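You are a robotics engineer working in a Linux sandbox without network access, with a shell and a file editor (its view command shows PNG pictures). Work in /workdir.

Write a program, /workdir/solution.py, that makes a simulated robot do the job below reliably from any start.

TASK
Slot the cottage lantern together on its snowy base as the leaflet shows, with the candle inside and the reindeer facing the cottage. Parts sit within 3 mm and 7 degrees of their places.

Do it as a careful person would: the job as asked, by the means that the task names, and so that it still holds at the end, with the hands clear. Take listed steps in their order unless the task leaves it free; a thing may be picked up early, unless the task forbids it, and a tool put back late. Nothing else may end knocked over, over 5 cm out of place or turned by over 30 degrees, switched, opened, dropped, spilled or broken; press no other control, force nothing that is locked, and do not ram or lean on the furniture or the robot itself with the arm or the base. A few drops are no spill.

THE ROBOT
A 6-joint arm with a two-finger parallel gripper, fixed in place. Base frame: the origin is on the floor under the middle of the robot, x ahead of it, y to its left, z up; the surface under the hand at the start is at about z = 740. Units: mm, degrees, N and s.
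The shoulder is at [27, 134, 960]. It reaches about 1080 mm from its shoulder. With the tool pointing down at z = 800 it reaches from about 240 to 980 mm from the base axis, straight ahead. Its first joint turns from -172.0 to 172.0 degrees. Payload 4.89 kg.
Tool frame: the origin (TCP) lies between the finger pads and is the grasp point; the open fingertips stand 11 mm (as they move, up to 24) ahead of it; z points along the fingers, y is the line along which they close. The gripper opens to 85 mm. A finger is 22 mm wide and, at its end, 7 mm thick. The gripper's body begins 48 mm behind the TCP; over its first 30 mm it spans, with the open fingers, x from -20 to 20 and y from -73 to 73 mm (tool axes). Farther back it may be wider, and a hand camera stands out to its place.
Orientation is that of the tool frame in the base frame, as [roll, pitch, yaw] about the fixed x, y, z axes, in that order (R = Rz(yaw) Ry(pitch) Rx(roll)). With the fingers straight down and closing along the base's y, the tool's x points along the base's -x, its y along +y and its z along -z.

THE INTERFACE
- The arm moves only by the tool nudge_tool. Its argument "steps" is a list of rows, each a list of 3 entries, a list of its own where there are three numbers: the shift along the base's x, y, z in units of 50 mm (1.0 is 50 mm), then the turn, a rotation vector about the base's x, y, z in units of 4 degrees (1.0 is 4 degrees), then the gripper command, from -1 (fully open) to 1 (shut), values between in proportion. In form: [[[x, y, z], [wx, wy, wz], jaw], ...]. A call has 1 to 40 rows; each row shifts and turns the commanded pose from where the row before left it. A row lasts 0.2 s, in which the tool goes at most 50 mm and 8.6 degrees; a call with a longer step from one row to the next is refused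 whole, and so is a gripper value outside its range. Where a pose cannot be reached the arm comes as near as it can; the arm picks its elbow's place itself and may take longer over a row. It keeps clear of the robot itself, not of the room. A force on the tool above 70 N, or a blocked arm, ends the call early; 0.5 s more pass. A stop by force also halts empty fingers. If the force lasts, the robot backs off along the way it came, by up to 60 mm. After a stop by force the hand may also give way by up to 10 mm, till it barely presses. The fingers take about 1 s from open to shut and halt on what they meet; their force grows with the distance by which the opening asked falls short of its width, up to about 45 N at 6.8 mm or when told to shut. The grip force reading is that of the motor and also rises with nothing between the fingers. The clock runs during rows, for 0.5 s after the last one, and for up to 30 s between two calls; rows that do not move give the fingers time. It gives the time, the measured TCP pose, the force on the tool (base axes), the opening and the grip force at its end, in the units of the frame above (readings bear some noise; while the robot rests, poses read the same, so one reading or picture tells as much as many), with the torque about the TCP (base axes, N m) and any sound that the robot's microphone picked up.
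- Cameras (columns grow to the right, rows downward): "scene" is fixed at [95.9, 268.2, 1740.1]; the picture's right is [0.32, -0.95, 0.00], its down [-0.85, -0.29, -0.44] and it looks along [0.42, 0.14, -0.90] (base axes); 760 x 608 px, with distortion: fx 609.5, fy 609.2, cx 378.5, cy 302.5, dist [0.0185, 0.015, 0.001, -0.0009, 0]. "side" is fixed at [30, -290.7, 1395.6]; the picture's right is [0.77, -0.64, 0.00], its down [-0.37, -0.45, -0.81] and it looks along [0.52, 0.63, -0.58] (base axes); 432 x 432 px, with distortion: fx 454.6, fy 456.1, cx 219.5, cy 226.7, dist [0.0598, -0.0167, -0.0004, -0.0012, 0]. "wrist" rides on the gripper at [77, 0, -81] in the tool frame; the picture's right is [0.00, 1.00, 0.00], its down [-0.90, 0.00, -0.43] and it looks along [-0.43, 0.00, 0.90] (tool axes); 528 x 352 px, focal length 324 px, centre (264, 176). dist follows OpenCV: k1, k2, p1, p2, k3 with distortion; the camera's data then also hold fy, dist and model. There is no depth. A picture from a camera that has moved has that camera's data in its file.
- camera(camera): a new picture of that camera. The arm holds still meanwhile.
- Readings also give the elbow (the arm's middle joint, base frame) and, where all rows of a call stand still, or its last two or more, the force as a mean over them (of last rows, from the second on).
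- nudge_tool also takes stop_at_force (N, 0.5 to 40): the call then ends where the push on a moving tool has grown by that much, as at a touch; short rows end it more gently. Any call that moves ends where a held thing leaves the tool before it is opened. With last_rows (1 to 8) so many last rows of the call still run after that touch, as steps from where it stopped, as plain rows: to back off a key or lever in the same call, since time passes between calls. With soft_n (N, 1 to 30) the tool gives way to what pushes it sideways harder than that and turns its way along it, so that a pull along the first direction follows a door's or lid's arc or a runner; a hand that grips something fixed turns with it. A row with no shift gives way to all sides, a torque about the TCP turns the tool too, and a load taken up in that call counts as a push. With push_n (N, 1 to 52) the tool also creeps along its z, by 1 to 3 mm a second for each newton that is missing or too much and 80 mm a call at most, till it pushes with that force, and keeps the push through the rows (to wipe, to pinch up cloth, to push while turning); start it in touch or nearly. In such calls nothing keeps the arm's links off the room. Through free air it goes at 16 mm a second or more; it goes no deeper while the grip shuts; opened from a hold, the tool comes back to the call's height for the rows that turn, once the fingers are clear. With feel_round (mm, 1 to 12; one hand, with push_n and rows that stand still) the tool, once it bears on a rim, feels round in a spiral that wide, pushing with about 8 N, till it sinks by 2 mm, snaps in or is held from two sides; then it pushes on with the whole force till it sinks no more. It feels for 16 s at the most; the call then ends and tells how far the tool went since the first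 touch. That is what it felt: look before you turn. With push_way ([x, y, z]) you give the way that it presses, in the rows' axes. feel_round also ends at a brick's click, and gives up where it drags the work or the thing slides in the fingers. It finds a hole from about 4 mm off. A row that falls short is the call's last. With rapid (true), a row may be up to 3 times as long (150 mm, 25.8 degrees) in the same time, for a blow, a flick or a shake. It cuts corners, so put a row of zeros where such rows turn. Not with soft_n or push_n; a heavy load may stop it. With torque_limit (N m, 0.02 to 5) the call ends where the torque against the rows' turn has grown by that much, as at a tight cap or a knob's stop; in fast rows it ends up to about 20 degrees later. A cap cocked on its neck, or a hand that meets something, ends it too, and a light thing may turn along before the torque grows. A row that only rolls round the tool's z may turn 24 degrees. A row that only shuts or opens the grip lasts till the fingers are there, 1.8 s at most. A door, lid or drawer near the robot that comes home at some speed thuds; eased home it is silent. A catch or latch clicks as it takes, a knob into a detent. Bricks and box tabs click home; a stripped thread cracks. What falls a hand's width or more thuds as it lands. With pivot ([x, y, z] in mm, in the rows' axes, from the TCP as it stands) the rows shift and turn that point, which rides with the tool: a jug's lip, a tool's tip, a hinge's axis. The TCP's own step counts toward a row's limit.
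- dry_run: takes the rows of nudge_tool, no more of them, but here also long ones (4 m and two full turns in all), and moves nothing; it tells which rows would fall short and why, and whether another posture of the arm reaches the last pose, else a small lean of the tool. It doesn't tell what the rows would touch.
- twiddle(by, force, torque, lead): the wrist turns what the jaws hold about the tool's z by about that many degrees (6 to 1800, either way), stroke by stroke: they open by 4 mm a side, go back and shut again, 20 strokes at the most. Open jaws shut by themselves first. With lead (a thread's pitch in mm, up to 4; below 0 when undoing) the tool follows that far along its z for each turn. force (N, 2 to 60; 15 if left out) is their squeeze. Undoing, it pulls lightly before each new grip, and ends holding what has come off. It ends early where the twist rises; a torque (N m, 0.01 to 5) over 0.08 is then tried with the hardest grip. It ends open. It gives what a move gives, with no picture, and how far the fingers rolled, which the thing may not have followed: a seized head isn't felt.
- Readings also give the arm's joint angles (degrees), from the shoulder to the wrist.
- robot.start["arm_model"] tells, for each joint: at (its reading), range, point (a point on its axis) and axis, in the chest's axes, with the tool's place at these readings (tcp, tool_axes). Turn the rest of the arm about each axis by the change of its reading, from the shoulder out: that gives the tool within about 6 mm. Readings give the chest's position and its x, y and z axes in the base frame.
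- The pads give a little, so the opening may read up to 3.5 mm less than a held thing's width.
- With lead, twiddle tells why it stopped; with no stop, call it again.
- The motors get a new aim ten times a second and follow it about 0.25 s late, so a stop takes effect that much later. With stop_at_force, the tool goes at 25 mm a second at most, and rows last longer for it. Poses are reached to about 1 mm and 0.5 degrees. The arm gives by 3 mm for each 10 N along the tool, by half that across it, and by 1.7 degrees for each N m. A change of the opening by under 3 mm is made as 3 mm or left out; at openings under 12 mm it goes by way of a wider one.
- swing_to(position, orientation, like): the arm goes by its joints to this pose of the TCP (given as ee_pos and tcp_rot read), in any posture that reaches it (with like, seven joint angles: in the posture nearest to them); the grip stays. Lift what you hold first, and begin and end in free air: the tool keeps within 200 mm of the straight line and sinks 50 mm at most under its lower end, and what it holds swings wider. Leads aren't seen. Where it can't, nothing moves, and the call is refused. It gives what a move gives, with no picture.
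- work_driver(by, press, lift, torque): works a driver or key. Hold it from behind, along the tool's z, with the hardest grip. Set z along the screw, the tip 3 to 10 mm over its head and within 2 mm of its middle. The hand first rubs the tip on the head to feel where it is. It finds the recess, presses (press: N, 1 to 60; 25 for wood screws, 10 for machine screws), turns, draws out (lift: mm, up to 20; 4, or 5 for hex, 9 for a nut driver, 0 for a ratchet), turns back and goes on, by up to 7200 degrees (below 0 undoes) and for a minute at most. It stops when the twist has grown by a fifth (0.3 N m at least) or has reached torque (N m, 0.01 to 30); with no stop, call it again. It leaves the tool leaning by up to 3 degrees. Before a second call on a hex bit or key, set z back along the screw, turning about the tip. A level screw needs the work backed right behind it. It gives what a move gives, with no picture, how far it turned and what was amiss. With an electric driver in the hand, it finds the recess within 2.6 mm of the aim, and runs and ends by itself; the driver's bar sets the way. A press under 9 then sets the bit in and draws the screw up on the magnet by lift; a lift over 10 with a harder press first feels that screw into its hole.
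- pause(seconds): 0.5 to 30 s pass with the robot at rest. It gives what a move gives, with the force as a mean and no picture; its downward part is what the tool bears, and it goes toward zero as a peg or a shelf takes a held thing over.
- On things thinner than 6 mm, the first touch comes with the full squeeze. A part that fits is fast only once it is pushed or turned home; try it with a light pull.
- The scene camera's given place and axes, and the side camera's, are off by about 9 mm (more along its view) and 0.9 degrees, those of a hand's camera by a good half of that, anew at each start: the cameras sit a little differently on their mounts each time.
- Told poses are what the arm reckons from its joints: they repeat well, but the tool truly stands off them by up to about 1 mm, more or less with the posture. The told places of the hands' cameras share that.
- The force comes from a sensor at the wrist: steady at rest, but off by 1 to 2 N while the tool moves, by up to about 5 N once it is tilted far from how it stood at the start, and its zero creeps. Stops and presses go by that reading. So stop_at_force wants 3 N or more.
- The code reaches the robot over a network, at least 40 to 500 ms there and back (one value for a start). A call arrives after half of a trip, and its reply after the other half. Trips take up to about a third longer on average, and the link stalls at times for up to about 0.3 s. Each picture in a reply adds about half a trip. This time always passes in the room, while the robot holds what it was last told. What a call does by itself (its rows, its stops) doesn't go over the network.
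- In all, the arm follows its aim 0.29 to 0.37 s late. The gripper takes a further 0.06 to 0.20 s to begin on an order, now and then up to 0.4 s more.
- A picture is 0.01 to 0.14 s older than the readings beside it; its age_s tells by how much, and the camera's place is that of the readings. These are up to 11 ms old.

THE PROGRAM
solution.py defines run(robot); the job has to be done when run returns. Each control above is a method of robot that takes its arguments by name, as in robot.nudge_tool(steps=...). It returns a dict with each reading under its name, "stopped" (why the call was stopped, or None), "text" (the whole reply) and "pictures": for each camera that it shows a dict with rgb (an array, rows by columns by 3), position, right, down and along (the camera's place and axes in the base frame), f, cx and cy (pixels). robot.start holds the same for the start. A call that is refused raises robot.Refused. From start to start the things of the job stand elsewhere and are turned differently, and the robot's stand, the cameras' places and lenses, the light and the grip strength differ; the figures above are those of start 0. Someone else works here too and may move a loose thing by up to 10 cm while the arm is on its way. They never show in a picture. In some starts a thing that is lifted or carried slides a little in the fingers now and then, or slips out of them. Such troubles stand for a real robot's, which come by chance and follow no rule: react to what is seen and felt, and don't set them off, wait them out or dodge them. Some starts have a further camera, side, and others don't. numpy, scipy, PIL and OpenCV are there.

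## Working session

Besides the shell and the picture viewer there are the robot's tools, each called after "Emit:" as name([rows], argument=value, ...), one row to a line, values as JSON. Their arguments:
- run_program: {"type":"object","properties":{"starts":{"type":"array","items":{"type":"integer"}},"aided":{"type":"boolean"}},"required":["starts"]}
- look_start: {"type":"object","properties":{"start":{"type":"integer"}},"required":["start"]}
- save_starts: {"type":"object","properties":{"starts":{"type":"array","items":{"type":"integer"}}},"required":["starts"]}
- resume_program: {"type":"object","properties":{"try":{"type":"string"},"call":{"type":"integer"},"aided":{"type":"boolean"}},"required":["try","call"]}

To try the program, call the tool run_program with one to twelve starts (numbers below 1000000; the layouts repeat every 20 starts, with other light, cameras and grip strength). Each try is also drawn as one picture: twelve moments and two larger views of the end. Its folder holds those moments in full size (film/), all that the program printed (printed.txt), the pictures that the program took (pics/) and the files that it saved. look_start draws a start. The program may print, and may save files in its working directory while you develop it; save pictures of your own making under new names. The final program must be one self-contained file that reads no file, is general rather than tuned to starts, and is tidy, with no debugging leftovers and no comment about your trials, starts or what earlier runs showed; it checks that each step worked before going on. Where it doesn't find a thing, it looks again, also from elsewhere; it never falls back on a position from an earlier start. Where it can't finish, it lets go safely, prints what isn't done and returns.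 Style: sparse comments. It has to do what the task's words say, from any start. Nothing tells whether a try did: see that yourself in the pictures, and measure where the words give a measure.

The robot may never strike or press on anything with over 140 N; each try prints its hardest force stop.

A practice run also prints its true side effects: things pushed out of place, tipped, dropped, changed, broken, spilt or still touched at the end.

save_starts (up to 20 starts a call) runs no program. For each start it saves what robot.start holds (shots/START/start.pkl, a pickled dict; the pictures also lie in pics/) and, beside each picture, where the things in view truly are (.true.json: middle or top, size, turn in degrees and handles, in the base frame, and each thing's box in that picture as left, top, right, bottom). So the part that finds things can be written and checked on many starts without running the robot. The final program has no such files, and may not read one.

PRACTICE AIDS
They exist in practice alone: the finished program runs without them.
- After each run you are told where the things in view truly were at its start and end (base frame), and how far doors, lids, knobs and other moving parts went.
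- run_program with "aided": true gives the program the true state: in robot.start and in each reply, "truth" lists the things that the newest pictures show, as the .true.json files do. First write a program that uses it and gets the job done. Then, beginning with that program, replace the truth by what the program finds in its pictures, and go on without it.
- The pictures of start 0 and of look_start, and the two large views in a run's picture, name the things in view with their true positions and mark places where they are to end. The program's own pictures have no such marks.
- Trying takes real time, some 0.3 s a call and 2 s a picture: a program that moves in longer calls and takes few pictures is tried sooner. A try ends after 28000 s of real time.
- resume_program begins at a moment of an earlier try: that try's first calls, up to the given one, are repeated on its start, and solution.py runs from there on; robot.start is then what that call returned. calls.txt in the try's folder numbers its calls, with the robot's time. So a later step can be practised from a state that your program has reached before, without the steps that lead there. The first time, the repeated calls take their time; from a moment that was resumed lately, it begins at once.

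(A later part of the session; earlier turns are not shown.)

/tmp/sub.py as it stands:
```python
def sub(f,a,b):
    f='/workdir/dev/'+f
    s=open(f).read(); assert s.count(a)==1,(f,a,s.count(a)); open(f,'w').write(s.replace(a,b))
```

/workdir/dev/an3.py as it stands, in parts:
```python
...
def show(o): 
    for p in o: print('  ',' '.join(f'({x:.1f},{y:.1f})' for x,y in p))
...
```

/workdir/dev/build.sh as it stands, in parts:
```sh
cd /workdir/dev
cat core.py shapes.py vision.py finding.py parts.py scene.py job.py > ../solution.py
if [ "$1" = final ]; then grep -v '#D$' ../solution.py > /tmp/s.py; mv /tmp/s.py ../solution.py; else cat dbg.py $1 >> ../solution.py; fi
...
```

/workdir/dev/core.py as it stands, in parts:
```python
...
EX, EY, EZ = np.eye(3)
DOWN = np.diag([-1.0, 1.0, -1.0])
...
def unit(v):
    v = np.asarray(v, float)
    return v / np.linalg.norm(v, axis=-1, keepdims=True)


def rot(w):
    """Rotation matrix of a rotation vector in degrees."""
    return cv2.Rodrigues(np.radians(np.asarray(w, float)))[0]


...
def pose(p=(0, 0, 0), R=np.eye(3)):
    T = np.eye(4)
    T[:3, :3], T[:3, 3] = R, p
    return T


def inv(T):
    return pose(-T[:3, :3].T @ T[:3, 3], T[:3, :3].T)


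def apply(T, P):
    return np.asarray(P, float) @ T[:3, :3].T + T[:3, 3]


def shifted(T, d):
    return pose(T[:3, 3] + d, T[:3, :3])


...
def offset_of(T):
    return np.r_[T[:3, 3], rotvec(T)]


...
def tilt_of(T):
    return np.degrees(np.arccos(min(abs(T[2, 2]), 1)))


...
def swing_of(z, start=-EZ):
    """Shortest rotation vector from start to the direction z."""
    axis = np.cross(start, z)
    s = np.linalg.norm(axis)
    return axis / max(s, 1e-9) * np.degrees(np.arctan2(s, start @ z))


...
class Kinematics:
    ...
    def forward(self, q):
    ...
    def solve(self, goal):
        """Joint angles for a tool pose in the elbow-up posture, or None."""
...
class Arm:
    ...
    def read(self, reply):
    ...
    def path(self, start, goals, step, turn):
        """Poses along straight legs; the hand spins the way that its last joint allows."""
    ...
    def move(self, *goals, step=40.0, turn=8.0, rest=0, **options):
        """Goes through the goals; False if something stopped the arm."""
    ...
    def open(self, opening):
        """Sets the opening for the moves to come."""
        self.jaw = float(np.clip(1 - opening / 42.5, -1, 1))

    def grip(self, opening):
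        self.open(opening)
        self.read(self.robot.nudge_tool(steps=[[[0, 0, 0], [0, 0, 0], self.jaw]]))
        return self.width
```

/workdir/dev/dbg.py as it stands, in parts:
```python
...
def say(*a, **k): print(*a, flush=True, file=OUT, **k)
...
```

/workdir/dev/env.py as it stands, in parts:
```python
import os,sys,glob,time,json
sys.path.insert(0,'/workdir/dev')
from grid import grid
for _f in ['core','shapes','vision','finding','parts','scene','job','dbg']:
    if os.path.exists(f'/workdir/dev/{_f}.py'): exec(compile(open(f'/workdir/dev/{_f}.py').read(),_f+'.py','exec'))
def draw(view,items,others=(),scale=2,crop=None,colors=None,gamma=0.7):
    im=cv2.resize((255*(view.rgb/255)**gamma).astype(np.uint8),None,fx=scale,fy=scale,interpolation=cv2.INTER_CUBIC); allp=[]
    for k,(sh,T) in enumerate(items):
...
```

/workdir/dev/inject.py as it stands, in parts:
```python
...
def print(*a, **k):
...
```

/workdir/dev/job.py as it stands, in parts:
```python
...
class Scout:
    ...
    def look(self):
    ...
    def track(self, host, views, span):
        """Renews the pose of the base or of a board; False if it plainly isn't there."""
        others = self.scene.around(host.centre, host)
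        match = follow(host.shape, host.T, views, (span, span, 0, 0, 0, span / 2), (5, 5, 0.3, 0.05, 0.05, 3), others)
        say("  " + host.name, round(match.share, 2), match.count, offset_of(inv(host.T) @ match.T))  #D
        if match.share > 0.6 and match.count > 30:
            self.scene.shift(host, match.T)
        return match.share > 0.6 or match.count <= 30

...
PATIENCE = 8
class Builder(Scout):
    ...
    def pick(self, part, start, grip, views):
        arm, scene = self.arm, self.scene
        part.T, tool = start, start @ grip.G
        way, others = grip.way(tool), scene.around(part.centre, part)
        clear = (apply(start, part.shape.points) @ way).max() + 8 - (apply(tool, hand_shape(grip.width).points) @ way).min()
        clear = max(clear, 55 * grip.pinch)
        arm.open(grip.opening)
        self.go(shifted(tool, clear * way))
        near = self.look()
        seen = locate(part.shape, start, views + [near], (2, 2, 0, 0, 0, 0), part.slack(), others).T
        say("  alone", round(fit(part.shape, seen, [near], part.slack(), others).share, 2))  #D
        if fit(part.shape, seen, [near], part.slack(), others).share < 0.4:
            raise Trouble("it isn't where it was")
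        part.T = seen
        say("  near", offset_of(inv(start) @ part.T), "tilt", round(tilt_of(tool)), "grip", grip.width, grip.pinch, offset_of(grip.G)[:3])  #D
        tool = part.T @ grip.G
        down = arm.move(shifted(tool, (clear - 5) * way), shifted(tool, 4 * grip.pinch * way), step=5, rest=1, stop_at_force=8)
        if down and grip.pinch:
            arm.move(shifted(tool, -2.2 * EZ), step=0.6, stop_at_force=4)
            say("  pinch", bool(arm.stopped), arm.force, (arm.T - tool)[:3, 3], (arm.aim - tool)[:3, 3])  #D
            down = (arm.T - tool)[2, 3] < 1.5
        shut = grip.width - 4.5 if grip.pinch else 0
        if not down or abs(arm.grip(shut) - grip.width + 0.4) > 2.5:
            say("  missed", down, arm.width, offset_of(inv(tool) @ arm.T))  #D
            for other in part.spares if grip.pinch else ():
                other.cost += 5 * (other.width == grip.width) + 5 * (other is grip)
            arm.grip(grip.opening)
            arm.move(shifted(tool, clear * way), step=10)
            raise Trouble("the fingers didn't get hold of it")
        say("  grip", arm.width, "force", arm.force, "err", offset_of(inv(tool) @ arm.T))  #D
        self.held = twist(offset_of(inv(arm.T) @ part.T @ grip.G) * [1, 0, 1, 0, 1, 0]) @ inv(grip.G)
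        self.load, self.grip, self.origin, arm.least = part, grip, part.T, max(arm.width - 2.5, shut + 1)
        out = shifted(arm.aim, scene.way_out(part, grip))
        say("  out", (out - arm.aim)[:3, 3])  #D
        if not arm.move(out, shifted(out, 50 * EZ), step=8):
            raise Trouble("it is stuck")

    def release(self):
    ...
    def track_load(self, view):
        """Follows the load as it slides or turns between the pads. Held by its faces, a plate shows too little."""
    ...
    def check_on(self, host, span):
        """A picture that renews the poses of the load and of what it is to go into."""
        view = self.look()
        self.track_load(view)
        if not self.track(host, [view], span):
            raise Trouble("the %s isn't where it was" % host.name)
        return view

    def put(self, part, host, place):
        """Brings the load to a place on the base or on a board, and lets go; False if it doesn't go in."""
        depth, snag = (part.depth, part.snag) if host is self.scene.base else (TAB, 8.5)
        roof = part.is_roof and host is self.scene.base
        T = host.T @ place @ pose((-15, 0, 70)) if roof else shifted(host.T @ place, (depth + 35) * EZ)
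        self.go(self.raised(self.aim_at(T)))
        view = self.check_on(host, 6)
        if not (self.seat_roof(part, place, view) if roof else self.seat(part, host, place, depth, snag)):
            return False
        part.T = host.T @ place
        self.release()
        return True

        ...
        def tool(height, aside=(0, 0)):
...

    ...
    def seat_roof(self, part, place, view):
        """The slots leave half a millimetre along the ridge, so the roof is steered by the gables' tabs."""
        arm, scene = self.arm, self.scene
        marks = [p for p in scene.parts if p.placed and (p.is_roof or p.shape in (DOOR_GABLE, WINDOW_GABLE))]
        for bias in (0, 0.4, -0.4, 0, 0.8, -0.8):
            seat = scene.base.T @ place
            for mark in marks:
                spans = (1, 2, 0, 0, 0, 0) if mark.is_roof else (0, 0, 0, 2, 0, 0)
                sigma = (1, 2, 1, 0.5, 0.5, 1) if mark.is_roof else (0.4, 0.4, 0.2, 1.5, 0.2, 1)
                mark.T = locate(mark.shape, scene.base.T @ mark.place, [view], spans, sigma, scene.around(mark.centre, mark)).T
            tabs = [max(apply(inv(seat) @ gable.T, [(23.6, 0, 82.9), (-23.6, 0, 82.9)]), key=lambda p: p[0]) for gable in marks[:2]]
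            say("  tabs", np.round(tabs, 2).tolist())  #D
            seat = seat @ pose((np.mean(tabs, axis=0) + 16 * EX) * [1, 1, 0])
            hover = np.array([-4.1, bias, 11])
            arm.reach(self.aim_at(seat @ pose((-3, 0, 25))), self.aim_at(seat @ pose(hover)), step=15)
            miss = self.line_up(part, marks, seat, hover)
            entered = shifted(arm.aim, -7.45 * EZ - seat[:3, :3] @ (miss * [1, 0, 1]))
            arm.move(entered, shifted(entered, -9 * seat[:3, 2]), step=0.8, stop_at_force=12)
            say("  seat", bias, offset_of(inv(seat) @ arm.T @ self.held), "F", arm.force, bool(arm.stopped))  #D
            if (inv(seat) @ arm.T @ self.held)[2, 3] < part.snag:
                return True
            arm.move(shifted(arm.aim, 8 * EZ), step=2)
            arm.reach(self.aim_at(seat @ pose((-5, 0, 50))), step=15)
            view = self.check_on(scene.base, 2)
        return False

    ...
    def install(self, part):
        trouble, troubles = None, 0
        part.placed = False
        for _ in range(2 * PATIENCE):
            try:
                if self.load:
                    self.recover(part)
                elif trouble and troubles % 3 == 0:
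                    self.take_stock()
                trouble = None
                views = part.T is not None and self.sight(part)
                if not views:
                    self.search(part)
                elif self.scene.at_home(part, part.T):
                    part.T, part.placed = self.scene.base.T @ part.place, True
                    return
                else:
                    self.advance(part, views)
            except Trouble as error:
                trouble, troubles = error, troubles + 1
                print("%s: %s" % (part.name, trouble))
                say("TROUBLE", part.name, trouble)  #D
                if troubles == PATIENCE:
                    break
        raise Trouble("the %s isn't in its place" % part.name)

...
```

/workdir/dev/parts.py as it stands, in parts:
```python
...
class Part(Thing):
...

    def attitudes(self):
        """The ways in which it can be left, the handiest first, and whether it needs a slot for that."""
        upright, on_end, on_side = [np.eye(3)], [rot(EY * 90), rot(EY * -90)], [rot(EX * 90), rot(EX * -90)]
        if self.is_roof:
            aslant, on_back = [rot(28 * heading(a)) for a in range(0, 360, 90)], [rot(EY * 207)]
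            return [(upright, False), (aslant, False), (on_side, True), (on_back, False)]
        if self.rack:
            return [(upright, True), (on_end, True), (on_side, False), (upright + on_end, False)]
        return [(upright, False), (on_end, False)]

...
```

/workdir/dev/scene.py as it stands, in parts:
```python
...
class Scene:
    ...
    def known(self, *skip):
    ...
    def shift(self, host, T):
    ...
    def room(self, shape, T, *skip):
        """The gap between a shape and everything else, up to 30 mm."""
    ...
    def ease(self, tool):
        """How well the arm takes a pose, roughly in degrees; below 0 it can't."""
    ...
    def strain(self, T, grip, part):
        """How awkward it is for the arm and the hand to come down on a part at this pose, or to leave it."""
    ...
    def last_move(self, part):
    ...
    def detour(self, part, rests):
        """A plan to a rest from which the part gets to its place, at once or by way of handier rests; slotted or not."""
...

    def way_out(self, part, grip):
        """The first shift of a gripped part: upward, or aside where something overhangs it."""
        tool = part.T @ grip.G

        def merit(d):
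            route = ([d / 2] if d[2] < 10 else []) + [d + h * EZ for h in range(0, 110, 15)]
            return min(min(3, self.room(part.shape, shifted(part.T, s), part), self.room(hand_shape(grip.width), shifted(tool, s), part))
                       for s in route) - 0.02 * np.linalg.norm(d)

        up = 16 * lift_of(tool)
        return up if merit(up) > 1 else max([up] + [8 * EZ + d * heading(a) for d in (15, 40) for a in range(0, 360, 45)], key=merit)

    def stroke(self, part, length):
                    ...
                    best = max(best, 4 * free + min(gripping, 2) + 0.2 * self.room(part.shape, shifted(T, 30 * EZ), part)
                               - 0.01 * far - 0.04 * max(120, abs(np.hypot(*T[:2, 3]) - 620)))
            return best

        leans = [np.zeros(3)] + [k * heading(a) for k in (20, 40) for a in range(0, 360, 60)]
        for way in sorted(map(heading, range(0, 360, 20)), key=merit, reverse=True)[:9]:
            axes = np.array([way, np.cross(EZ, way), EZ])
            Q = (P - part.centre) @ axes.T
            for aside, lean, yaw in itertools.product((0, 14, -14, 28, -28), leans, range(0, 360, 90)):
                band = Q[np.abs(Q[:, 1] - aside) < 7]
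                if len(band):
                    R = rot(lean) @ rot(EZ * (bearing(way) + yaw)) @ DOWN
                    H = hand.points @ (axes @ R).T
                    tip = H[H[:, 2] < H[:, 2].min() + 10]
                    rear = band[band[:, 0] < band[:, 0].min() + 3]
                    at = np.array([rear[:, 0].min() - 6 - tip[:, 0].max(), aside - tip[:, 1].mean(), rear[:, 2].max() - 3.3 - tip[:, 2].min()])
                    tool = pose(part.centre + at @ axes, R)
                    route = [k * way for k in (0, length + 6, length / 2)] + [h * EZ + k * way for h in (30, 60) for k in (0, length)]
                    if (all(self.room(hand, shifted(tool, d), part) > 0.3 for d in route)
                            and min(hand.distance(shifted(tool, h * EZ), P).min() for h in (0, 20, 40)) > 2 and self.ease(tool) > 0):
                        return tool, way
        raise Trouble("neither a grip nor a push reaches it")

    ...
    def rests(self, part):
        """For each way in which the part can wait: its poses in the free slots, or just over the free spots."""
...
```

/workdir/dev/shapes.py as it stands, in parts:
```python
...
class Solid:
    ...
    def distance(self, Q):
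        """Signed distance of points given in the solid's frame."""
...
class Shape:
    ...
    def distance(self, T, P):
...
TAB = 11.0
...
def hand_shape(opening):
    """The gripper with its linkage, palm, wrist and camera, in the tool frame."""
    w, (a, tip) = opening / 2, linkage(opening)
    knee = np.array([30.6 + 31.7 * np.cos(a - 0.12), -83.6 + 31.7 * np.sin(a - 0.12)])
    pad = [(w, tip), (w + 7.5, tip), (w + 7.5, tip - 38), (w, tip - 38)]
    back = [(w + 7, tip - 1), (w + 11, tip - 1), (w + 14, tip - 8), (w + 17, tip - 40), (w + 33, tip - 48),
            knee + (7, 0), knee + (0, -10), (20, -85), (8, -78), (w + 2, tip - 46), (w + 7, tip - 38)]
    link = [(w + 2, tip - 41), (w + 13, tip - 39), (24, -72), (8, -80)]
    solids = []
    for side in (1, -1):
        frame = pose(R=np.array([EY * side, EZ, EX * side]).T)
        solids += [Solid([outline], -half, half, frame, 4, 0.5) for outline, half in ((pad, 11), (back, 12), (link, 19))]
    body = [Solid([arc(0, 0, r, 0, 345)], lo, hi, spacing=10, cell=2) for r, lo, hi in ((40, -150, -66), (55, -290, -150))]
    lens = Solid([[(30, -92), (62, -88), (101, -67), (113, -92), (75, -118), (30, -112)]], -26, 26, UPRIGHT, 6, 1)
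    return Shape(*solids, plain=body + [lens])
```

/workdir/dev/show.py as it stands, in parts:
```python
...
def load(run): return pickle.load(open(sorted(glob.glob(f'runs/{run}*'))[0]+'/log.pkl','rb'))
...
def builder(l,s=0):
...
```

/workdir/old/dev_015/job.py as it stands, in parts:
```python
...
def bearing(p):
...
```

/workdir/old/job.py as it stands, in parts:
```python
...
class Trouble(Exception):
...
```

View /workdir/v/a.jpg

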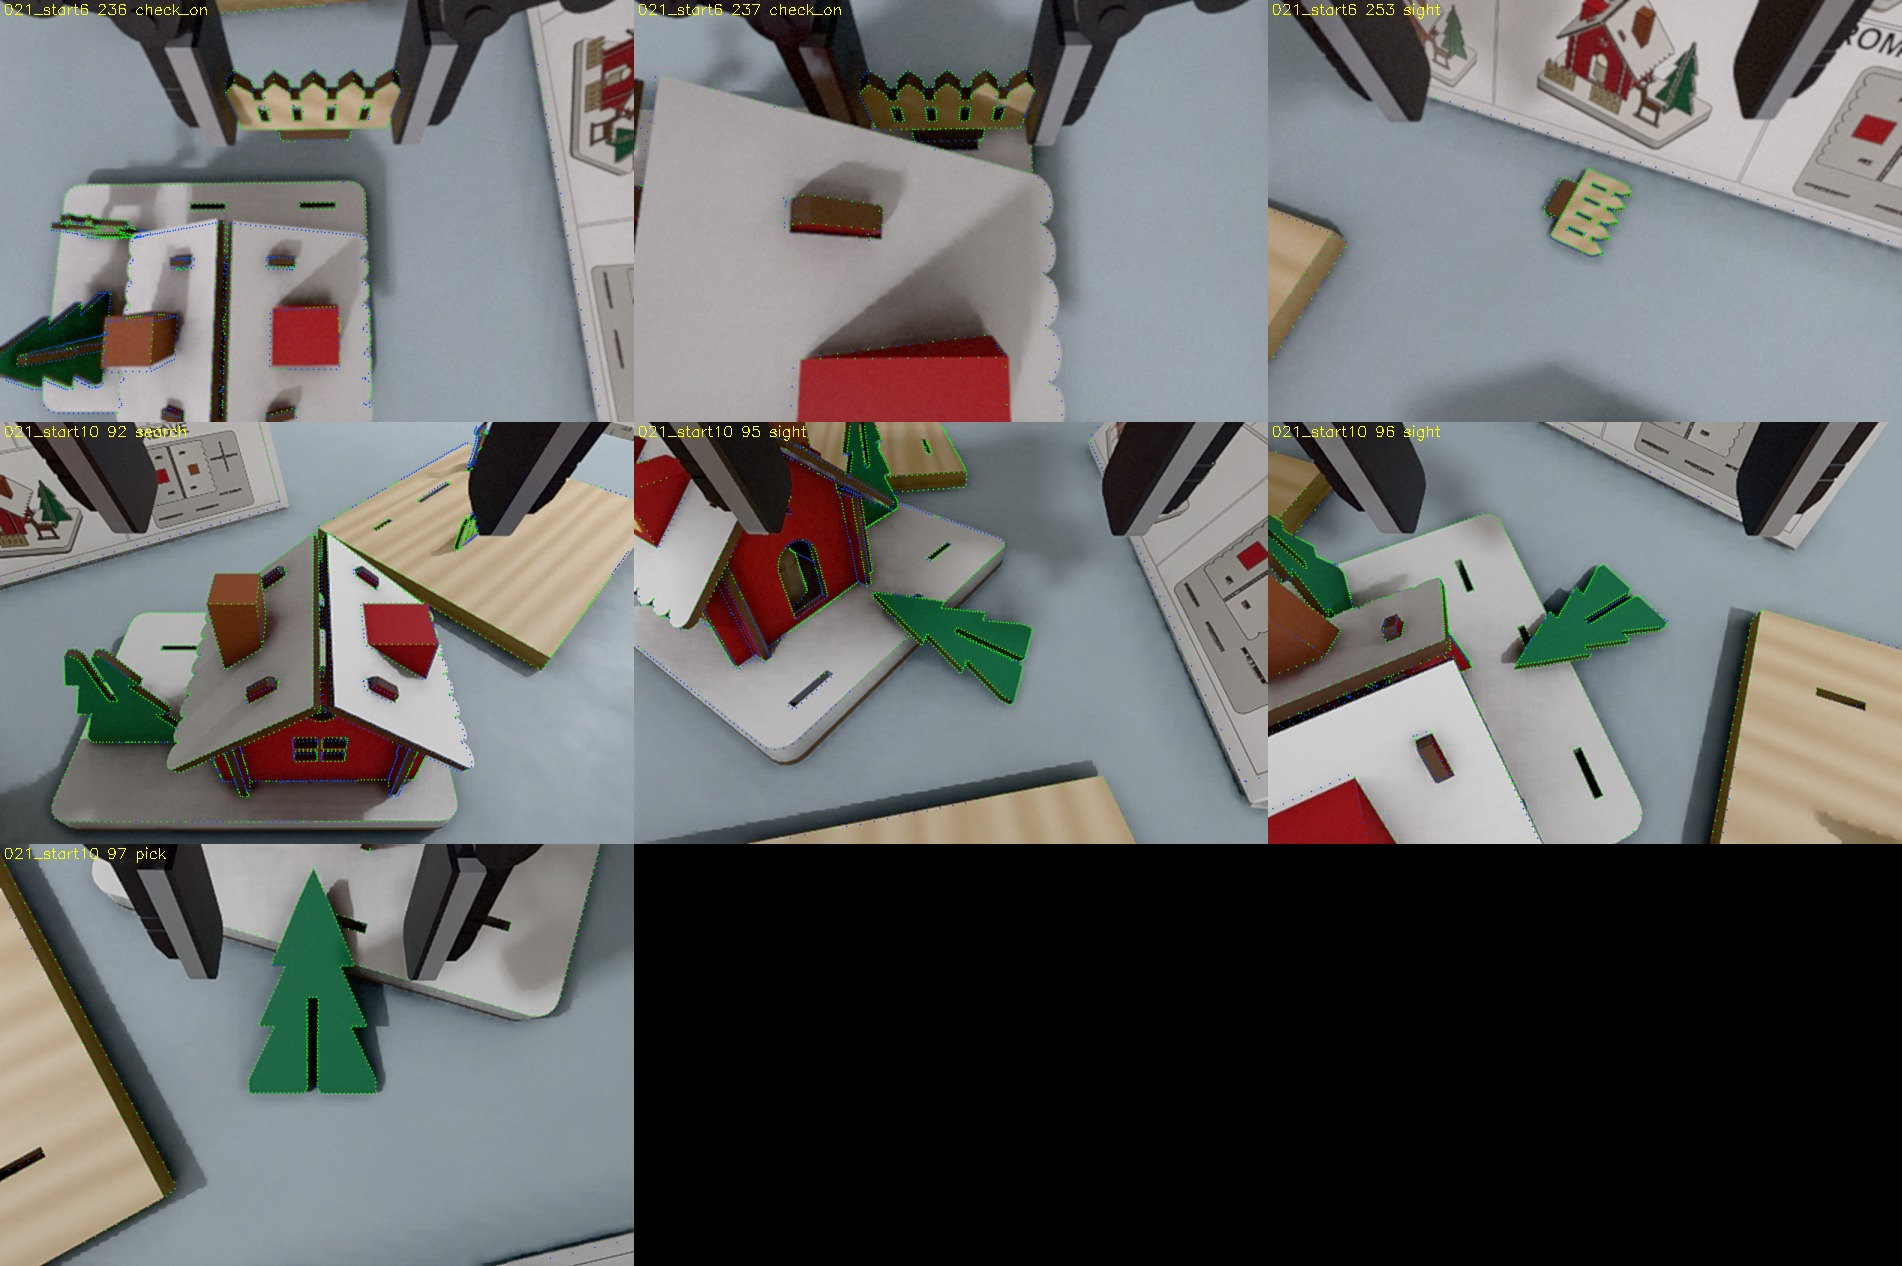

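```bash
cd /workdir; cat > /tmp/v1.py <<'E'
exec(open('/workdir/dev/show.py').read())
L=load('021_start10'); l=L[97]; j=builder(l,10); sc=j.scene; p=j.P['pointed fir half']
T=l['armT']; print(offset_of(T), np.degrees(np.arccos(-T[2,2])))
plan=sc.last_move(p) or sc.detour(p,list(sc.rests(p)))[0]
st,g,pl=plan; tool=st@g.G; print(offset_of(g.G),g.width, offset_of(inv(tool)@T))
h=hand_shape(53)
for back in (40,30,23.5,15,0):
    S=tool@pose((0,0,-back)); P=apply(S,h.points); out=[]
    for t in sc.known(p):
        d=t.shape.distance(t.T,P); d2=h.distance(S,apply(t.T,t.shape.points))
        if min(d.min(),d2.min())<25: out.append((t.name,round(d.min(),1),round(d2.min(),1),np.round(apply(inv(S),apply(t.T,t.shape.points)[d2.argmin()])).tolist()))
    print(back,out, 'own',h.distance(S,apply(st,p.shape.points)).min(),sc.ease(S))
q=sc.kin.solve(tool); print(q, sc.kin.forward(q)[1])
E
OMP_NUM_THREADS=1 python3 /tmp/v1.py; grep -c . runs/021_start10/calls.txt; grep -n "#97 \|#100 " runs/021_start10/log.txt | cut -c1-80
```

```text
[595.4 209.  824.3 165.7 -43.1  34. ] 23.101841266656177
[  0.   22.5  35.9  97.5  97.5 -45.5] 46 [ -0.3  -0.1 -54.7   0.2  -0.1   0.1]
40 [('door gable', np.float64(12.2), np.float64(13.8), [-53.0, -7.0, -57.0]), ('dormer roof', np.float64(8.1), np.float64(6.4), [-43.0, 19.0, -62.0]), ('chimney roof', np.float64(5.5), np.float64(4.0), [-42.0, 13.0, -63.0])] own 23.317531850871248 21.395244689748772
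30 [('base', np.float64(22.6), np.float64(17.3), [-28.0, -29.0, 38.0]), ('door gable', np.float64(11.9), np.float64(13.8), [-53.0, -7.0, -67.0]), ('dormer roof', np.float64(7.2), np.float64(6.4), [-43.0, 19.0, -72.0]), ('chimney roof', np.float64(2.0), np.float64(2.0), [-42.0, 5.0, -65.0])] own 16.969204524815765 21.55853015584251
23.5 [('base', np.float64(16.6), np.float64(13.6), [-26.0, -37.0, 32.0]), ('door gable', np.float64(12.8), np.float64(13.8), [-53.0, -7.0, -73.0]), ('right wall', np.float64(28.5), np.float64(21.7), [-55.0, -21.0, -44.0]), ('dormer roof', np.float64(7.7), np.float64(6.4), [-43.0, 19.0, -79.0]), ('chimney roof', np.float64(3.9), np.float64(2.0), [-42.0, 5.0, -71.0])] own 16.293796730041493 21.665269611034553
15 [('base', np.float64(11.0), np.float64(11.3), [-23.0, -46.0, 25.0]), ('door gable', np.float64(12.1), np.float64(13.8), [-53.0, -7.0, -82.0]), ('right wall', np.float64(22.7), np.float64(16.8), [-53.0, -21.0, -52.0]), ('dormer roof', np.float64(6.5), np.float64(6.4), [-43.0, 19.0, -87.0]), ('chimney roof', np.float64(3.8), np.float64(2.0), [-42.0, 5.0, -80.0])] own 10.99534797668457 21.80554503987809
0 [('base', np.float64(10.2), np.float64(10.6), [-23.0, -49.0, 10.0]), ('door gable', np.float64(11.4), np.float64(13.8), [-53.0, -7.0, -97.0]), ('right wall', np.float64(17.3), np.float64(16.8), [-53.0, -21.0, -67.0]), ('dormer roof', np.float64(8.1), np.float64(6.4), [-43.0, 19.0, -102.0]), ('chimney roof', np.float64(2.3), np.float64(2.0), [-42.0, 5.0, -95.0])] own 3.5 22.054924710964244
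[  12.8   33.8  118.6  170.1  105.2 -140.5] [[  60.     0.   959.9]
 [  29.4  134.5  959.9]
 [ 288.8   59.2 1313.3]
 [ 466.3   99.6  966.1]
 [ 438.1  223.4  966.1]
 [ 565.4  225.4  904.7]]
845
186:#97 1004s   alone 1.0
194:#100 1032s   alone 0.99
```

```bash
cd /workdir; cat > /tmp/v1.py <<'E'
import pickle,glob,re,numpy as np
np.set_printoptions(precision=1,suppress=True)
for d in sorted(glob.glob('/workdir/runs/0[12]*')):
    try: txt=open(d+'/log.txt').read()
    except: continue
    if 'nudge' not in txt: continue
    L=pickle.load(open(d+'/log.pkl','rb')); cur=None; last=0
    for line in txt.split('\n'):
        if re.fullmatch(r'[a-z]+( [a-z]+)*',line): cur=line
        ks=re.findall(r'#(\d+) ',line)
        if ks: last=int(ks[-1])
        if '  nudge' in line and last+1<len(L):
            key=cur.split()[-1] if not any(k in cur for k in('roof','gable','fir')) else cur
            T=L[last]['things'][cur]
            def c(l):
                tr=sorted([t for t in l['truth'] or [] if key in t['name']],key=lambda t:np.linalg.norm(t['centre']-T[:3,3])); return tr and (np.array(tr[0]['centre']),tr[0]['tilt'])
            a,b=c(L[last]),c(L[last+1])
            print(d[14:],last,cur,line.split('nudge')[1],'|',a and a[0],a and a[1],a and b and b[0]-a[0])
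E
python3 /tmp/v1.py; grep -l short runs/0[12]*/log.txt | wc -l; grep -h "^.*short" runs/019*/log.txt runs/02*/log.txt | cut -c1-150 | head
```

```text
018_start10 70 dormer roof  [-0.5  0.9  0. ] 20 [-25.6  43.3   0.4] False | [391. 124. 750.] 156 [-7. 15.  0.]
018_start10 75 dormer roof  [-0.2  1.   0. ] 0 [-8.6 51.  -0.2] False | [384. 139. 750.] 156 [-6. 31.  0.]
018_start10 80 dormer roof  [-0.5  0.9  0. ] 0 [-25.4  44.2  -0.4] False | [378. 170. 750.] 156 [-9. 28.  0.]
018_start10 85 dormer roof  [-0.5  0.9  0. ] 0 [-25.7  45.3   0.3] False | [369. 198. 750.] 156 [-18.  33.   0.]
018_start10 90 dormer roof  [-0.5  0.9  0. ] 0 [-25.   43.7   0.2] False | [351. 231. 750.] 156 [-24.  35.   0.]
018_start10 196 right fence  [-0.2 -1.   0. ] 20 [ -9.2 -50.3  -0.4] False | [453. 215. 758.] 90 [0. 0. 0.]
018_start10 202 right fence  [-0.2 -1.   0. ] 20 [ -7.2 -51.9  -0.6] False | [453. 215. 758.] 90 [0. 0. 0.]
018_start10 208 right fence  [ 0.2 -1.   0. ] 0 [  9.1 -50.   -0.8] False | [453. 215. 758.] 90 [  0. -22.  -6.]
018_start2 133 chimney roof  [ 0.9 -0.3  0. ] 0 [ 47.  -16.3  -0.4] False | [571. 457. 748.] 150 [39. -9.  0.]
018_start2 134 chimney roof  [1. 0. 0.] 0 [51.  -0.6  0.4] False | [610. 448. 748.] 150 [43. -2.  0.]
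018_start2 135 chimney roof  [-1.  0.  0.] 0 [-51.    0.2   0.7] False | [653. 446. 748.] 150 [-37.  -3.   0.]
018_start2 136 chimney roof  [1. 0. 0.] 0 [50.9  0.7  0.5] False | [616. 443. 748.] 150 [43.  1.  0.]
018_start2 137 chimney roof  [-0.9 -0.3  0. ] 0 [-47.8 -17.1   0.7] False | [659. 444. 748.] 150 [-30. -16.   0.]
018_start2 143 chimney roof  [ 0.9 -0.3  0. ] 0 [ 46.8 -17.6   0.1] False | [629. 428. 748.] 150 [29. -2.  0.]
018_start2 149 chimney roof  [-0.9  0.3  0. ] 0 [-46.3  17.5  -0.7] False | [658. 426. 748.] 150 [-30.  13.   0.]
018_start7 22 candle  [1. 0. 0.] 0 [51.2  0.3 -0.1] False | [ 860. -172.  758.] 90 [43.  0.  0.]
018_start7 23 candle  [1. 0. 0.] 0 [50.6 -0.6 -0.2] False | [ 903. -172.  758.] 90 [43.  0.  0.]
018_start7 24 candle  [1. 0. 0.] 0 [50.3 -0.3  0.6] False | [ 946. -172.  758.] 90 [43.  0.  0.]
018_start7 25 candle  [1. 0. 0.] 0 [23.7  0.1  1. ] False | [ 989. -172.  758.] 90 [16. -1.  0.]
018_start7 26 candle  [1. 0. 0.] 20 [19.9  0.2 -0.1] False | [1005. -173.  758.] 90 [13.  0.  0.]
018_start7 27 candle  [1. 0. 0.] 20 [51.5  0.   0.6] False | [1018. -173.  758.] 90 [29. -4.  0.]
018_start7 28 candle  [1. 0. 0.] 20 [46.5  0.1  1. ] False | [1047. -177.  758.] 90 [25.  1.  0.]
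018_start7 32 candle  [1. 0. 0.] 20 [21.  -0.1  0.6] False | [1072. -176.  758.] 90 [0. 0. 0.]
018_start7 33 candle  [1. 0. 0.] 20 [21.6  0.4  0.7] False | [1072. -176.  758.] 90 [1. 0. 0.]
019_start56 99 right fence  [-0.9  0.3  0. ] 40 [-46.8  17.4   0.1] False | [618. 197. 765.] 0 [0. 0. 0.]
021_start2 62 door gable  [-0.2 -1.   0. ] 0 [ -8.8 -51.1   0.1] False | [724. 298. 755.] 100 [-1. -7.  0.]
021_start2 69 door gable  [-0.2 -1.   0. ] 0 [ -8.9 -50.9   0.2] False | [723. 291. 755.] 100 [-1. -5. -1.]
021_start2 76 door gable  [-0.2 -1.   0. ] 0 [ -8.4 -50.7   0.7] False | [722. 286. 754.] 99 [-1. -3.  0.]
021_start2 83 door gable  [-0.2 -1.   0. ] 0 [ -7.6 -51.   -0.1] False | [721. 283. 754.] 99 [-1. -6. -1.]
021_start6 31 candle  [-0.8  0.6  0. ] 0 [-39.5  32.6  -0.8] False | [683.  89. 773.] 90 [-14.  18.   0.]
021_start6 260 left fence  [-0.5 -0.9  0. ] 40 [-26.4 -44.7   0.2] False | [841. 325. 742.] 90 [-3. -8.  0.]
021_start6 267 left fence  [-0.5 -0.9  0. ] 20 [-25.1 -44.1   0.7] False | [838. 317. 742.] 90 [-15. -31.   0.]
1
```

```bash
cd /workdir/dev; python3 - <<'E'
exec(open('/tmp/sub.py').read())
sub('scene.py','''            for aside, lean, yaw in itertools.product((0, 14, -14, 28, -28), leans, range(0, 360, 90)):
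                band = Q[np.abs(Q[:, 1] - aside) < 7]
                if len(band):
                    R = rot(lean) @ rot(EZ * (bearing(way) + yaw)) @ DOWN
                    H = hand.points @ (axes @ R).T
                    tip = H[H[:, 2] < H[:, 2].min() + 10]
                    rear = band[band[:, 0] < band[:, 0].min() + 3]
                    at = np.array([rear[:, 0].min() - 6 - tip[:, 0].max(), aside - tip[:, 1].mean(), rear[:, 2].max() - 3.3 - tip[:, 2].min()])
                    tool = pose(part.centre + at @ axes, R)
''','''            for aside, lean, yaw, depth in itertools.product((0, 14, -14, 28, -28), leans, range(0, 360, 90), (12, 7, 3.3)):
                band = Q[np.abs(Q[:, 1] - aside) < 5]
                if len(band):
                    R = rot(lean) @ rot(EZ * (bearing(way) + yaw)) @ DOWN
                    H = hand.points @ (axes @ R).T
                    tip, end = (H[H[:, 2] < H[:, 2].min() + d] for d in (2, depth + 7))
                    rear = band[band[:, 0] < band[:, 0].min() + 3]
                    at = np.r_[rear[:, 0].min() - 6, aside, rear[:, 2].max() - depth]
                    tool = pose(part.centre + (at - [end[:, 0].max(), tip[:, 1].mean(), tip[:, 2].min()]) @ axes, R)
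''')
sub('shapes.py','((40, -150, -66), (55','((43, -150, -65), (55')
sub('parts.py','''    def attitudes(self):''','''    def righted(self):
        """Its pose without the lean that makes a plate bind in a slot."""
        if not self.rack or abs(self.T[2, 1]) > 0.14:
            return self.T
        P = apply(self.T, self.shape.points)
        foot, R = P[P[:, 2] < P[:, 2].min() + TAB].mean(0), rot(swing_of(unit(self.T[:3, 1] * [1, 1, 0]), self.T[:3, 1]))
        return pose(foot - R @ foot, R) @ self.T

    def attitudes(self):''')
sub('job.py','''        if not down or abs(arm.grip(shut)''','''        if not down:
            scene.missed.append(tool)
        if not down or abs(arm.grip(shut)''')
sub('job.py','''        self.load, self.grip, self.origin, arm.least = part, grip, part.T, max(arm.width - 2.5, shut + 1)
        out = shifted(arm.aim, scene.way_out(part, grip))
        say("  out", (out - arm.aim)[:3, 3])  #D
        if not arm.move(out, shifted(out, 50 * EZ), step=8):
            raise Trouble("it is stuck")
''','''        self.load, self.grip, self.origin, arm.least = part, grip, part.righted(), max(arm.width - 2.5, shut + 1)
        free = self.origin @ inv(part.T) @ arm.aim
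        out = shifted(free, scene.way_out(part, self.origin, grip))
        say("  out", offset_of(inv(arm.aim) @ free), (out - free)[:3, 3], arm.force)  #D
        if not arm.move(free, out, shifted(out, 50 * EZ), step=8, rest=2):
            raise Trouble("it is stuck")
        say("  weight", arm.force - f0)  #D
''')
sub('job.py','''        near = self.look()
''','''        near = self.look()
        f0 = arm.force  #D
''')
sub('scene.py','''    def way_out(self, part, grip):
        """The first shift of a gripped part: upward, or aside where something overhangs it."""
        tool = part.T @ grip.G
''','''    def way_out(self, part, T, grip):
        """The first shift of a gripped part: upward, or aside where something overhangs it."""
        tool, hand = T @ grip.G, hand_shape(grip.width)
''')
sub('scene.py','''            return min(min(3, self.room(part.shape, shifted(part.T, s), part), self.room(hand_shape(grip.width), shifted(tool, s), part))
''','''            return min(min(3, self.room(part.shape, shifted(T, s), part), self.room(hand, shifted(tool, s), part))
''')
sub('job.py','''        """A picture that renews the poses of the load and of what it is to go into."""
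        view = self.look()
        self.track_load(view)
        if not self.track(host, [view], span):
            raise Trouble("the %s isn't where it was" % host.name)
        return view
''','''        """A picture that renews the poses of the load and of what it is to go into; None if that isn't there."""
        view = self.look()
        self.track_load(view)
        return view if self.track(host, [view], span) else None
''')
sub('job.py','''        if not (self.seat_roof(part, place, view) if roof''','''        if not view or not (self.seat_roof(part, place, view) if roof''')
sub('job.py','view = self.check_on(scene.base, 2)\n','view = self.check_on(scene.base, 2) or view\n')
sub('job.py','''        if match.share > 0.6 and match.count > 30:
            self.scene.shift(host, match.T)
        return match.share > 0.6 or match.count <= 30''','''        if match.share > 0.6 and match.count > 40:
            self.scene.shift(host, match.T)
        return match.share > 0.5 or match.count < 80''')
sub('job.py','for _ in range(2 * PATIENCE):','for _ in range(3 * PATIENCE):')
E
cat cover.py; cat chain.py | head -30
```

```text
exec(open('/workdir/dev/show.py').read())
def settle(j,p,T,rng):
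    sc=j.scene; P0=p.shape.points[::3]-p.shape.middle; near=[t for t in sc.known(p,sc.leaflet) if np.linalg.norm(t.centre-apply(T,p.shape.middle))<t.shape.radius+90]
    def rest(R,c):
        P=P0@R.T+[c[0],c[1],0]; z=sc.table+135-P[:,2].min()
        for _ in range(60):
            Q=P+z*EZ; d=min([Q[:,2].min()-sc.table]+[t.shape.distance(t.T,Q).min() for t in near])
            if d<0.15: break
            z-=d
        return z
    R,c=T[:3,:3],apply(T,p.shape.middle); z=rest(R,c)
    for s in np.linspace(14,0.5,110):
        S=rot(np.r_[rng.normal(0,s,2),0])@R; w=rest(S,c)
        if w<z: R,z=S,w
    return pose([c[0],c[1],z],R)@pose(-p.shape.middle)
def chain(j,p,rng):
    sc=j.scene; out=[]; t0=time.time()
    for _ in range(8):
        plan=sc.last_move(p)
        if plan: out.append('F%d'%plan[1].width); return True,'>'.join(out)+' %.0fs'%(time.time()-t0)
        d=sc.detour(p,list(sc.rests(p)))
        if d:
            plan,sl=d; out.append('%s%d/%d'%('s' if sl else 'r',np.degrees(np.arccos(plan[2][2,2])),plan[1].width)); p.T=plan[2]
            if not sl and p.is_roof: p.T=settle(j,p,p.T,rng) if p.T[2,2]<0 else pose(np.r_[p.T[:2,3],apply(p.T,p.shape.points)[:,2].min()+3],rot(swing_of(EZ,p.T[:3,2]))@p.T[:3,:3])
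        else:
            try: tool,way=sc.stroke(p,45)
            except Trouble: out.append('STUCK'); break
            out.append('p%d'%bearing(way)); p.T=settle(j,p,shifted(p.T,45*way),rng)
    return False,'FAIL '+'>'.join(out)+' %.0fs'%(time.time()-t0)
if sys.argv[0].endswith('cover.py'):
  import collections; CASES=[]; tally=collections.Counter()
  names=sys.argv[1].split(',')
  for run in sys.argv[2:]:
    L=load(run); s=int(run.split('start')[1]); rng=np.random.default_rng(s)
    for n in [n for n in SH if any(k in n for k in names) and 'board' not in n]:
        l=next(l for l in L if l['tag']=='sight'); l['placed']=[]; j=builder(l,s%20); p=j.P[n]
        for q in j.scene.parts[:j.scene.parts.index(p)]: q.placed,q.T=True,j.scene.base.T@q.place
        a=p.centre; b=(j.scene.base.T@p.place)[:3,3]
        for k in range(3):
            c=a+rng.uniform(0,0.9)*(b-a)+rng.normal(0,25,3)
            R=rot(EY*rng.choice([155,205])) if p.is_roof else rot(EX*rng.choice([-90,90]))
            p.T=T0=settle(j,p,pose(c,rot(EZ*rng.uniform(0,360))@R)@pose(-p.shape.middle),rng)
            head='%s %s t%d %s'%(s,n,tilt_of(p.T),(p.centre-[0,0,j.scene.table]).round())
            ok,txt=chain(j,p,rng); CASES.append((run,n,T0,ok)); tally[n.split()[-1],ok]+=1
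            print(head,txt,flush=True)
  print(sorted(tally.items()))
  pickle.dump(CASES,open('/tmp/cases_%s.pkl'%sys.argv[2],'wb'))
exec(open('/workdir/dev/show.py').read())
def chain(j,p):
    sc=j.scene; out=[]
    for _ in range(5):
        t0=time.time(); plan=sc.last_move(p)
        if plan: out.append('final w%d %d/%d %.0fs'%(plan[1].width,tilt_of(plan[0]@plan[1].G),tilt_of(plan[2]@plan[1].G),time.time()-t0)); break
        d=sc.detour(p,list(sc.rests(p)))
        if not d: out.append('NONE %.0fs'%(time.time()-t0)); break
        plan,sl=d; out.append('%s t%d w%d %d/%d %.0fs'%('slot' if sl else 'rest',np.degrees(np.arccos(plan[2][2,2])),plan[1].width,tilt_of(plan[0]@plan[1].G),tilt_of(plan[2]@plan[1].G),time.time()-t0)); p.T=plan[2]
    return ' > '.join(out)
if __name__=='__main__':
  for run,i,n in (('018_start7',22,'candle'),('018_start2',134,'chimney roof'),('018_start10',70,'dormer roof'),('018_start2',68,'right wall'),('018_start2',75,'right wall')):
    L=load(run); l=L[i]; j=builder(l,int(run.split('start')[1])); p=j.P[n]
    print(run,n,len(p.spares),chain(j,p),flush=True)
```

```bash
cd /workdir; cat dev/r2.py; cat > dev/direct.py <<'E'
exec(open('/workdir/dev/show.py').read())
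seen={}
for d in sorted(glob.glob('runs/0*_start*'))[::-1]:
    s=int(d.split('start')[1])%20
    if s in seen or s%2!=int(sys.argv[1]) or not os.path.exists(d+'/log.pkl'): continue
    L=pickle.load(open(d+'/log.pkl','rb'))
    l=next((l for l in L if l.get('tag')=='sight' and 'things' in l),None)
    if l is None or any(v is None for v in l['things'].values()): continue
    seen[s]=1; l['placed']=[]; j=builder(l,s); out=[]
    for p in j.scene.parts:
        plan=j.scene.last_move(p)
        out.append('%s %s'%(p.name[:3],plan and '%d/%d:%.1f'%(tilt_of(plan[0]@plan[1].G),tilt_of(plan[2]@plan[1].G),j.scene.strain(plan[2],plan[1],p))))
        p.placed,p.T=True,j.scene.base.T@p.place
    print(s,d[5:],' '.join(out),flush=True)
E
(OMP_NUM_THREADS=1 python3 dev/direct.py 0 > /tmp/o1 2>&1 & OMP_NUM_THREADS=1 python3 dev/direct.py 1 > /tmp/o2 2>&1; wait); cat /tmp/o1 /tmp/o2 | sort -n
```

```text
exec(open('/workdir/dev/show.py').read())
import re
rows=[]
for run in sys.argv[1:]:
    L=load(run); pic=0; att=[]
    for line in open(glob.glob(f'runs/{run}*')[0]+'/log.txt'):
        m=re.findall(r'#(\d+)',line)
        if m: pic=int(m[-1])
        m=re.match(r'\s+seat ([-\d.]+) \[(.*?)\]',line)
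        if m and L[pic]['tag']=='line_up': att.append((pic,float(m.group(1)),[float(x) for x in m.group(2).split()]))
    for i,bias,end in att[:14]:
        l=L[i]; k=max(k for k in range(i) if L[k]['tag']=='check_on'); j=builder(l,0); sc=j.scene; roof=j.P[l['load']]
        if 'chim' not in roof.name: continue
        high,near=vw(L[k]),vw(l); gables=[j.P['door gable'],j.P['window gable']]; dor=j.P['dormer roof']
        if not dor.placed: continue
        for p in sc.parts:
            if p.placed: p.T=sc.base.T@p.place
        roof.T=high.tool@L[k+1]['held']
        for g in gables: g.T=locate(g.shape,g.T,[high],(0,0,0,2,0,0),(0.4,0.4,0.2,1.5,0.2,1),sc.around(g.centre,g)).T
        md=locate(dor.shape,dor.T,[high],(1,2,0,0,0,0),(1,2,1,.5,.5,1),sc.around(dor.centre,dor)); dor.T=md.T
        seat=sc.base.T@roof.place
        tabs=np.array([apply(inv(seat),max(apply(g.T,[(23.6,0,82.9),(-23.6,0,82.9)]),key=lambda p:p@seat[:3,0]))-[-16,0,3] for g in gables])
        far=np.array([apply(inv(seat),min(apply(g.T,[(23.6,0,82.9),(-23.6,0,82.9)]),key=lambda p:p@seat[:3,0])) for g in gables])
        dy=apply(inv(seat),apply(dor.T,[-16,0,-2]))[1]
        seat=seat@pose(tabs.mean(0)*[1,1,0])
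        roof.T=fit(roof.shape.moved(l['held']),near.tool,[near],(6,.4,6,.5,8,.5),sc.around(roof.centre,roof)).T@l['held']
        out=[]
        for marks in (gables,gables+[dor]):
            pair=Shape(*(s.moved(inv(seat)@g.T) for g in marks for s in g.shape.solids))
            seen=fit(pair,seat,[near],(.3,1,.3,.05,.05,.05),[(p.shape,p.T) for p in sc.parts if p.placed and p not in marks]+[(roof.shape,roof.T)])
            rel=inv(seen.T)@roof.T; out.append('%.2f x%5.2f y%5.2f z%5.2f'%(seen.share,*apply(rel,[-16,0,-4])-[-16,0,-4]))
        print(run[4:],i,'OK ' if end[2]<4.5 else 'no ','b%4.1f'%bias,'gap %.2f tab %5.2f far %5.2f dor %5.2f'%(np.ptp(tabs[:,1]),tabs[:,1].mean(),far[:,1].mean(),dy),*out,'yaw %.1f'%offset_of(rel)[5],'end',end[:3],flush=True)
0 019_start40 can 0/0:0.1 doo 0/0:0.0 win 0/0:0.0 lef 0/0:0.0 rig 0/0:0.0 dor 30/10:0.0 chi 19/20:0.0 tab 0/0:0.0 poi 0/0:0.1 rei 0/0:0.0 lef 15/14:0.0 rig 15/14:3.3
1 019_start41 can 34/54:0.0 doo 0/0:0.0 win 0/0:0.0 lef 0/0:0.0 rig 0/0:0.0 dor 30/10:0.0 chi 17/20:0.0 tab 0/0:0.0 poi 0/0:0.2 rei 0/0:0.0 lef 14/14:0.0 rig 14/14:3.3
2 021_start2 can 44/45:0.0 doo 0/0:0.0 win 15/14:0.0 lef 0/0:0.0 rig 0/0:0.0 dor 19/20:1.4 chi 20/30:0.1 tab 0/0:0.0 poi 0/0:0.2 rei 0/0:0.0 lef 14/14:0.0 rig 14/14:3.3
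3 016_start3 can 0/0:0.1 doo 0/0:0.0 win 0/0:0.0 lef 0/0:0.0 rig 0/0:0.0 dor 30/10:0.0 chi 18/30:0.1 tab 0/0:0.0 poi 0/0:0.1 rei 0/0:0.0 lef 14/14:0.0 rig 14/14:3.3
4 016_start4 can 0/0:0.1 doo 0/0:0.0 win 14/14:0.0 lef 0/0:0.0 rig 0/0:0.0 dor 30/10:0.0 chi 9/30:0.2 tab 0/0:0.0 poi 0/0:0.2 rei 0/0:0.0 lef 14/14:0.2 rig 14/14:3.3
6 021_start6 can 0/0:0.1 doo 0/0:0.0 win 14/14:0.0 lef 0/0:0.0 rig 0/0:0.0 dor 30/10:0.0 chi 10/30:3.1 tab 0/0:0.0 poi 0/0:0.1 rei 0/0:0.0 lef 14/14:0.0 rig 14/14:3.3
7 021_start7 can False doo 0/0:0.0 win 30/30:0.0 lef 0/0:0.0 rig 0/0:0.0 dor 30/10:0.0 chi 19/20:0.0 tab 0/0:0.0 poi 0/0:0.1 rei 0/0:0.0 lef 14/15:0.0 rig 14/15:3.3
8 014_start8 can 0/0:0.1 doo 0/0:0.0 win 0/0:0.0 lef 0/0:0.0 rig 0/0:0.0 dor 29/10:0.0 chi 19/20:0.0 tab 0/0:0.0 poi 0/0:0.1 rei 0/0:0.0 lef 14/14:0.0 rig 14/14:3.3
9 014_start9 can 0/0:0.1 doo 0/0:0.0 win 15/14:0.0 lef 0/0:0.0 rig 0/0:0.0 dor False chi 20/30:0.1 tab 0/0:0.0 poi 0/0:0.2 rei 0/0:0.0 lef 14/14:0.0 rig 14/14:3.4
10 021_start10 can 0/0:0.1 doo 0/0:0.0 win 0/0:0.0 lef 0/0:0.0 rig 0/0:0.0 dor 29/10:0.0 chi 19/20:0.0 tab 0/0:0.0 poi 0/0:0.2 rei 0/0:0.0 lef 14/14:0.0 rig 14/14:3.3
11 016_start11 can 15/14:0.0 doo 0/0:0.0 win 0/0:0.0 lef 0/0:0.0 rig 0/0:0.0 dor 30/10:0.0 chi 19/20:0.0 tab 0/0:0.0 poi 0/0:0.2 rei 0/0:0.0 lef 14/14:0.0 rig 14/14:3.3
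13 020_start53 can 0/0:0.1 doo 0/0:0.0 win 0/0:0.0 lef 0/0:0.0 rig 0/0:0.0 dor 30/10:0.0 chi 19/20:2.5 tab 0/0:0.0 poi 0/0:0.2 rei 0/0:0.0 lef 14/14:0.0 rig 14/14:3.3
14 018_start14 can 0/0:0.1 doo 0/0:0.0 win 15/14:0.0 lef 0/0:0.0 rig False dor 29/10:3.4 chi 19/20:0.0 tab 0/0:0.0 poi 0/0:0.1 rei 0/0:0.0 lef 14/14:0.0 rig 14/14:3.3
15 020_start55 can 0/0:0.1 doo 0/0:0.0 win 0/0:0.0 lef 0/0:0.0 rig 0/0:0.0 dor 30/10:0.0 chi 19/20:0.0 tab 0/0:0.0 poi 0/0:0.2 rei 0/0:0.0 lef 14/14:0.2 rig 14/14:3.3
16 019_start56 can 0/0:0.1 doo 0/0:0.0 win 0/0:0.0 lef 0/0:0.0 rig 0/0:0.0 dor 30/10:0.0 chi 10/30:0.2 tab 0/0:0.0 poi 0/0:0.2 rei 0/0:0.0 lef 14/14:0.0 rig 14/14:3.3
17 021_start17 can 0/0:0.1 doo 0/0:0.0 win 15/14:0.0 lef 0/0:0.0 rig 0/0:0.0 dor 15/40:0.0 chi 19/20:0.0 tab 0/0:0.0 poi 0/0:0.2 rei 0/0:0.0 lef 14/14:0.0 rig 14/14:3.3
18 019_start58 can 44/45:0.0 doo 0/0:0.0 win 0/0:0.0 lef 0/0:0.0 rig 0/0:0.0 dor 29/10:0.0 chi 10/30:1.1 tab 0/0:0.0 poi 0/0:0.2 rei 0/0:0.0 lef 14/14:0.0 rig 14/14:3.3
19 020_start59 can 0/0:0.1 doo 0/0:0.0 win 0/0:0.0 lef 0/0:0.0 rig 0/0:0.0 dor 30/10:0.0 chi 22/20:0.0 tab 0/0:0.0 poi 0/0:0.2 rei 0/0:0.0 lef 14/14:0.0 rig 14/14:3.3
```

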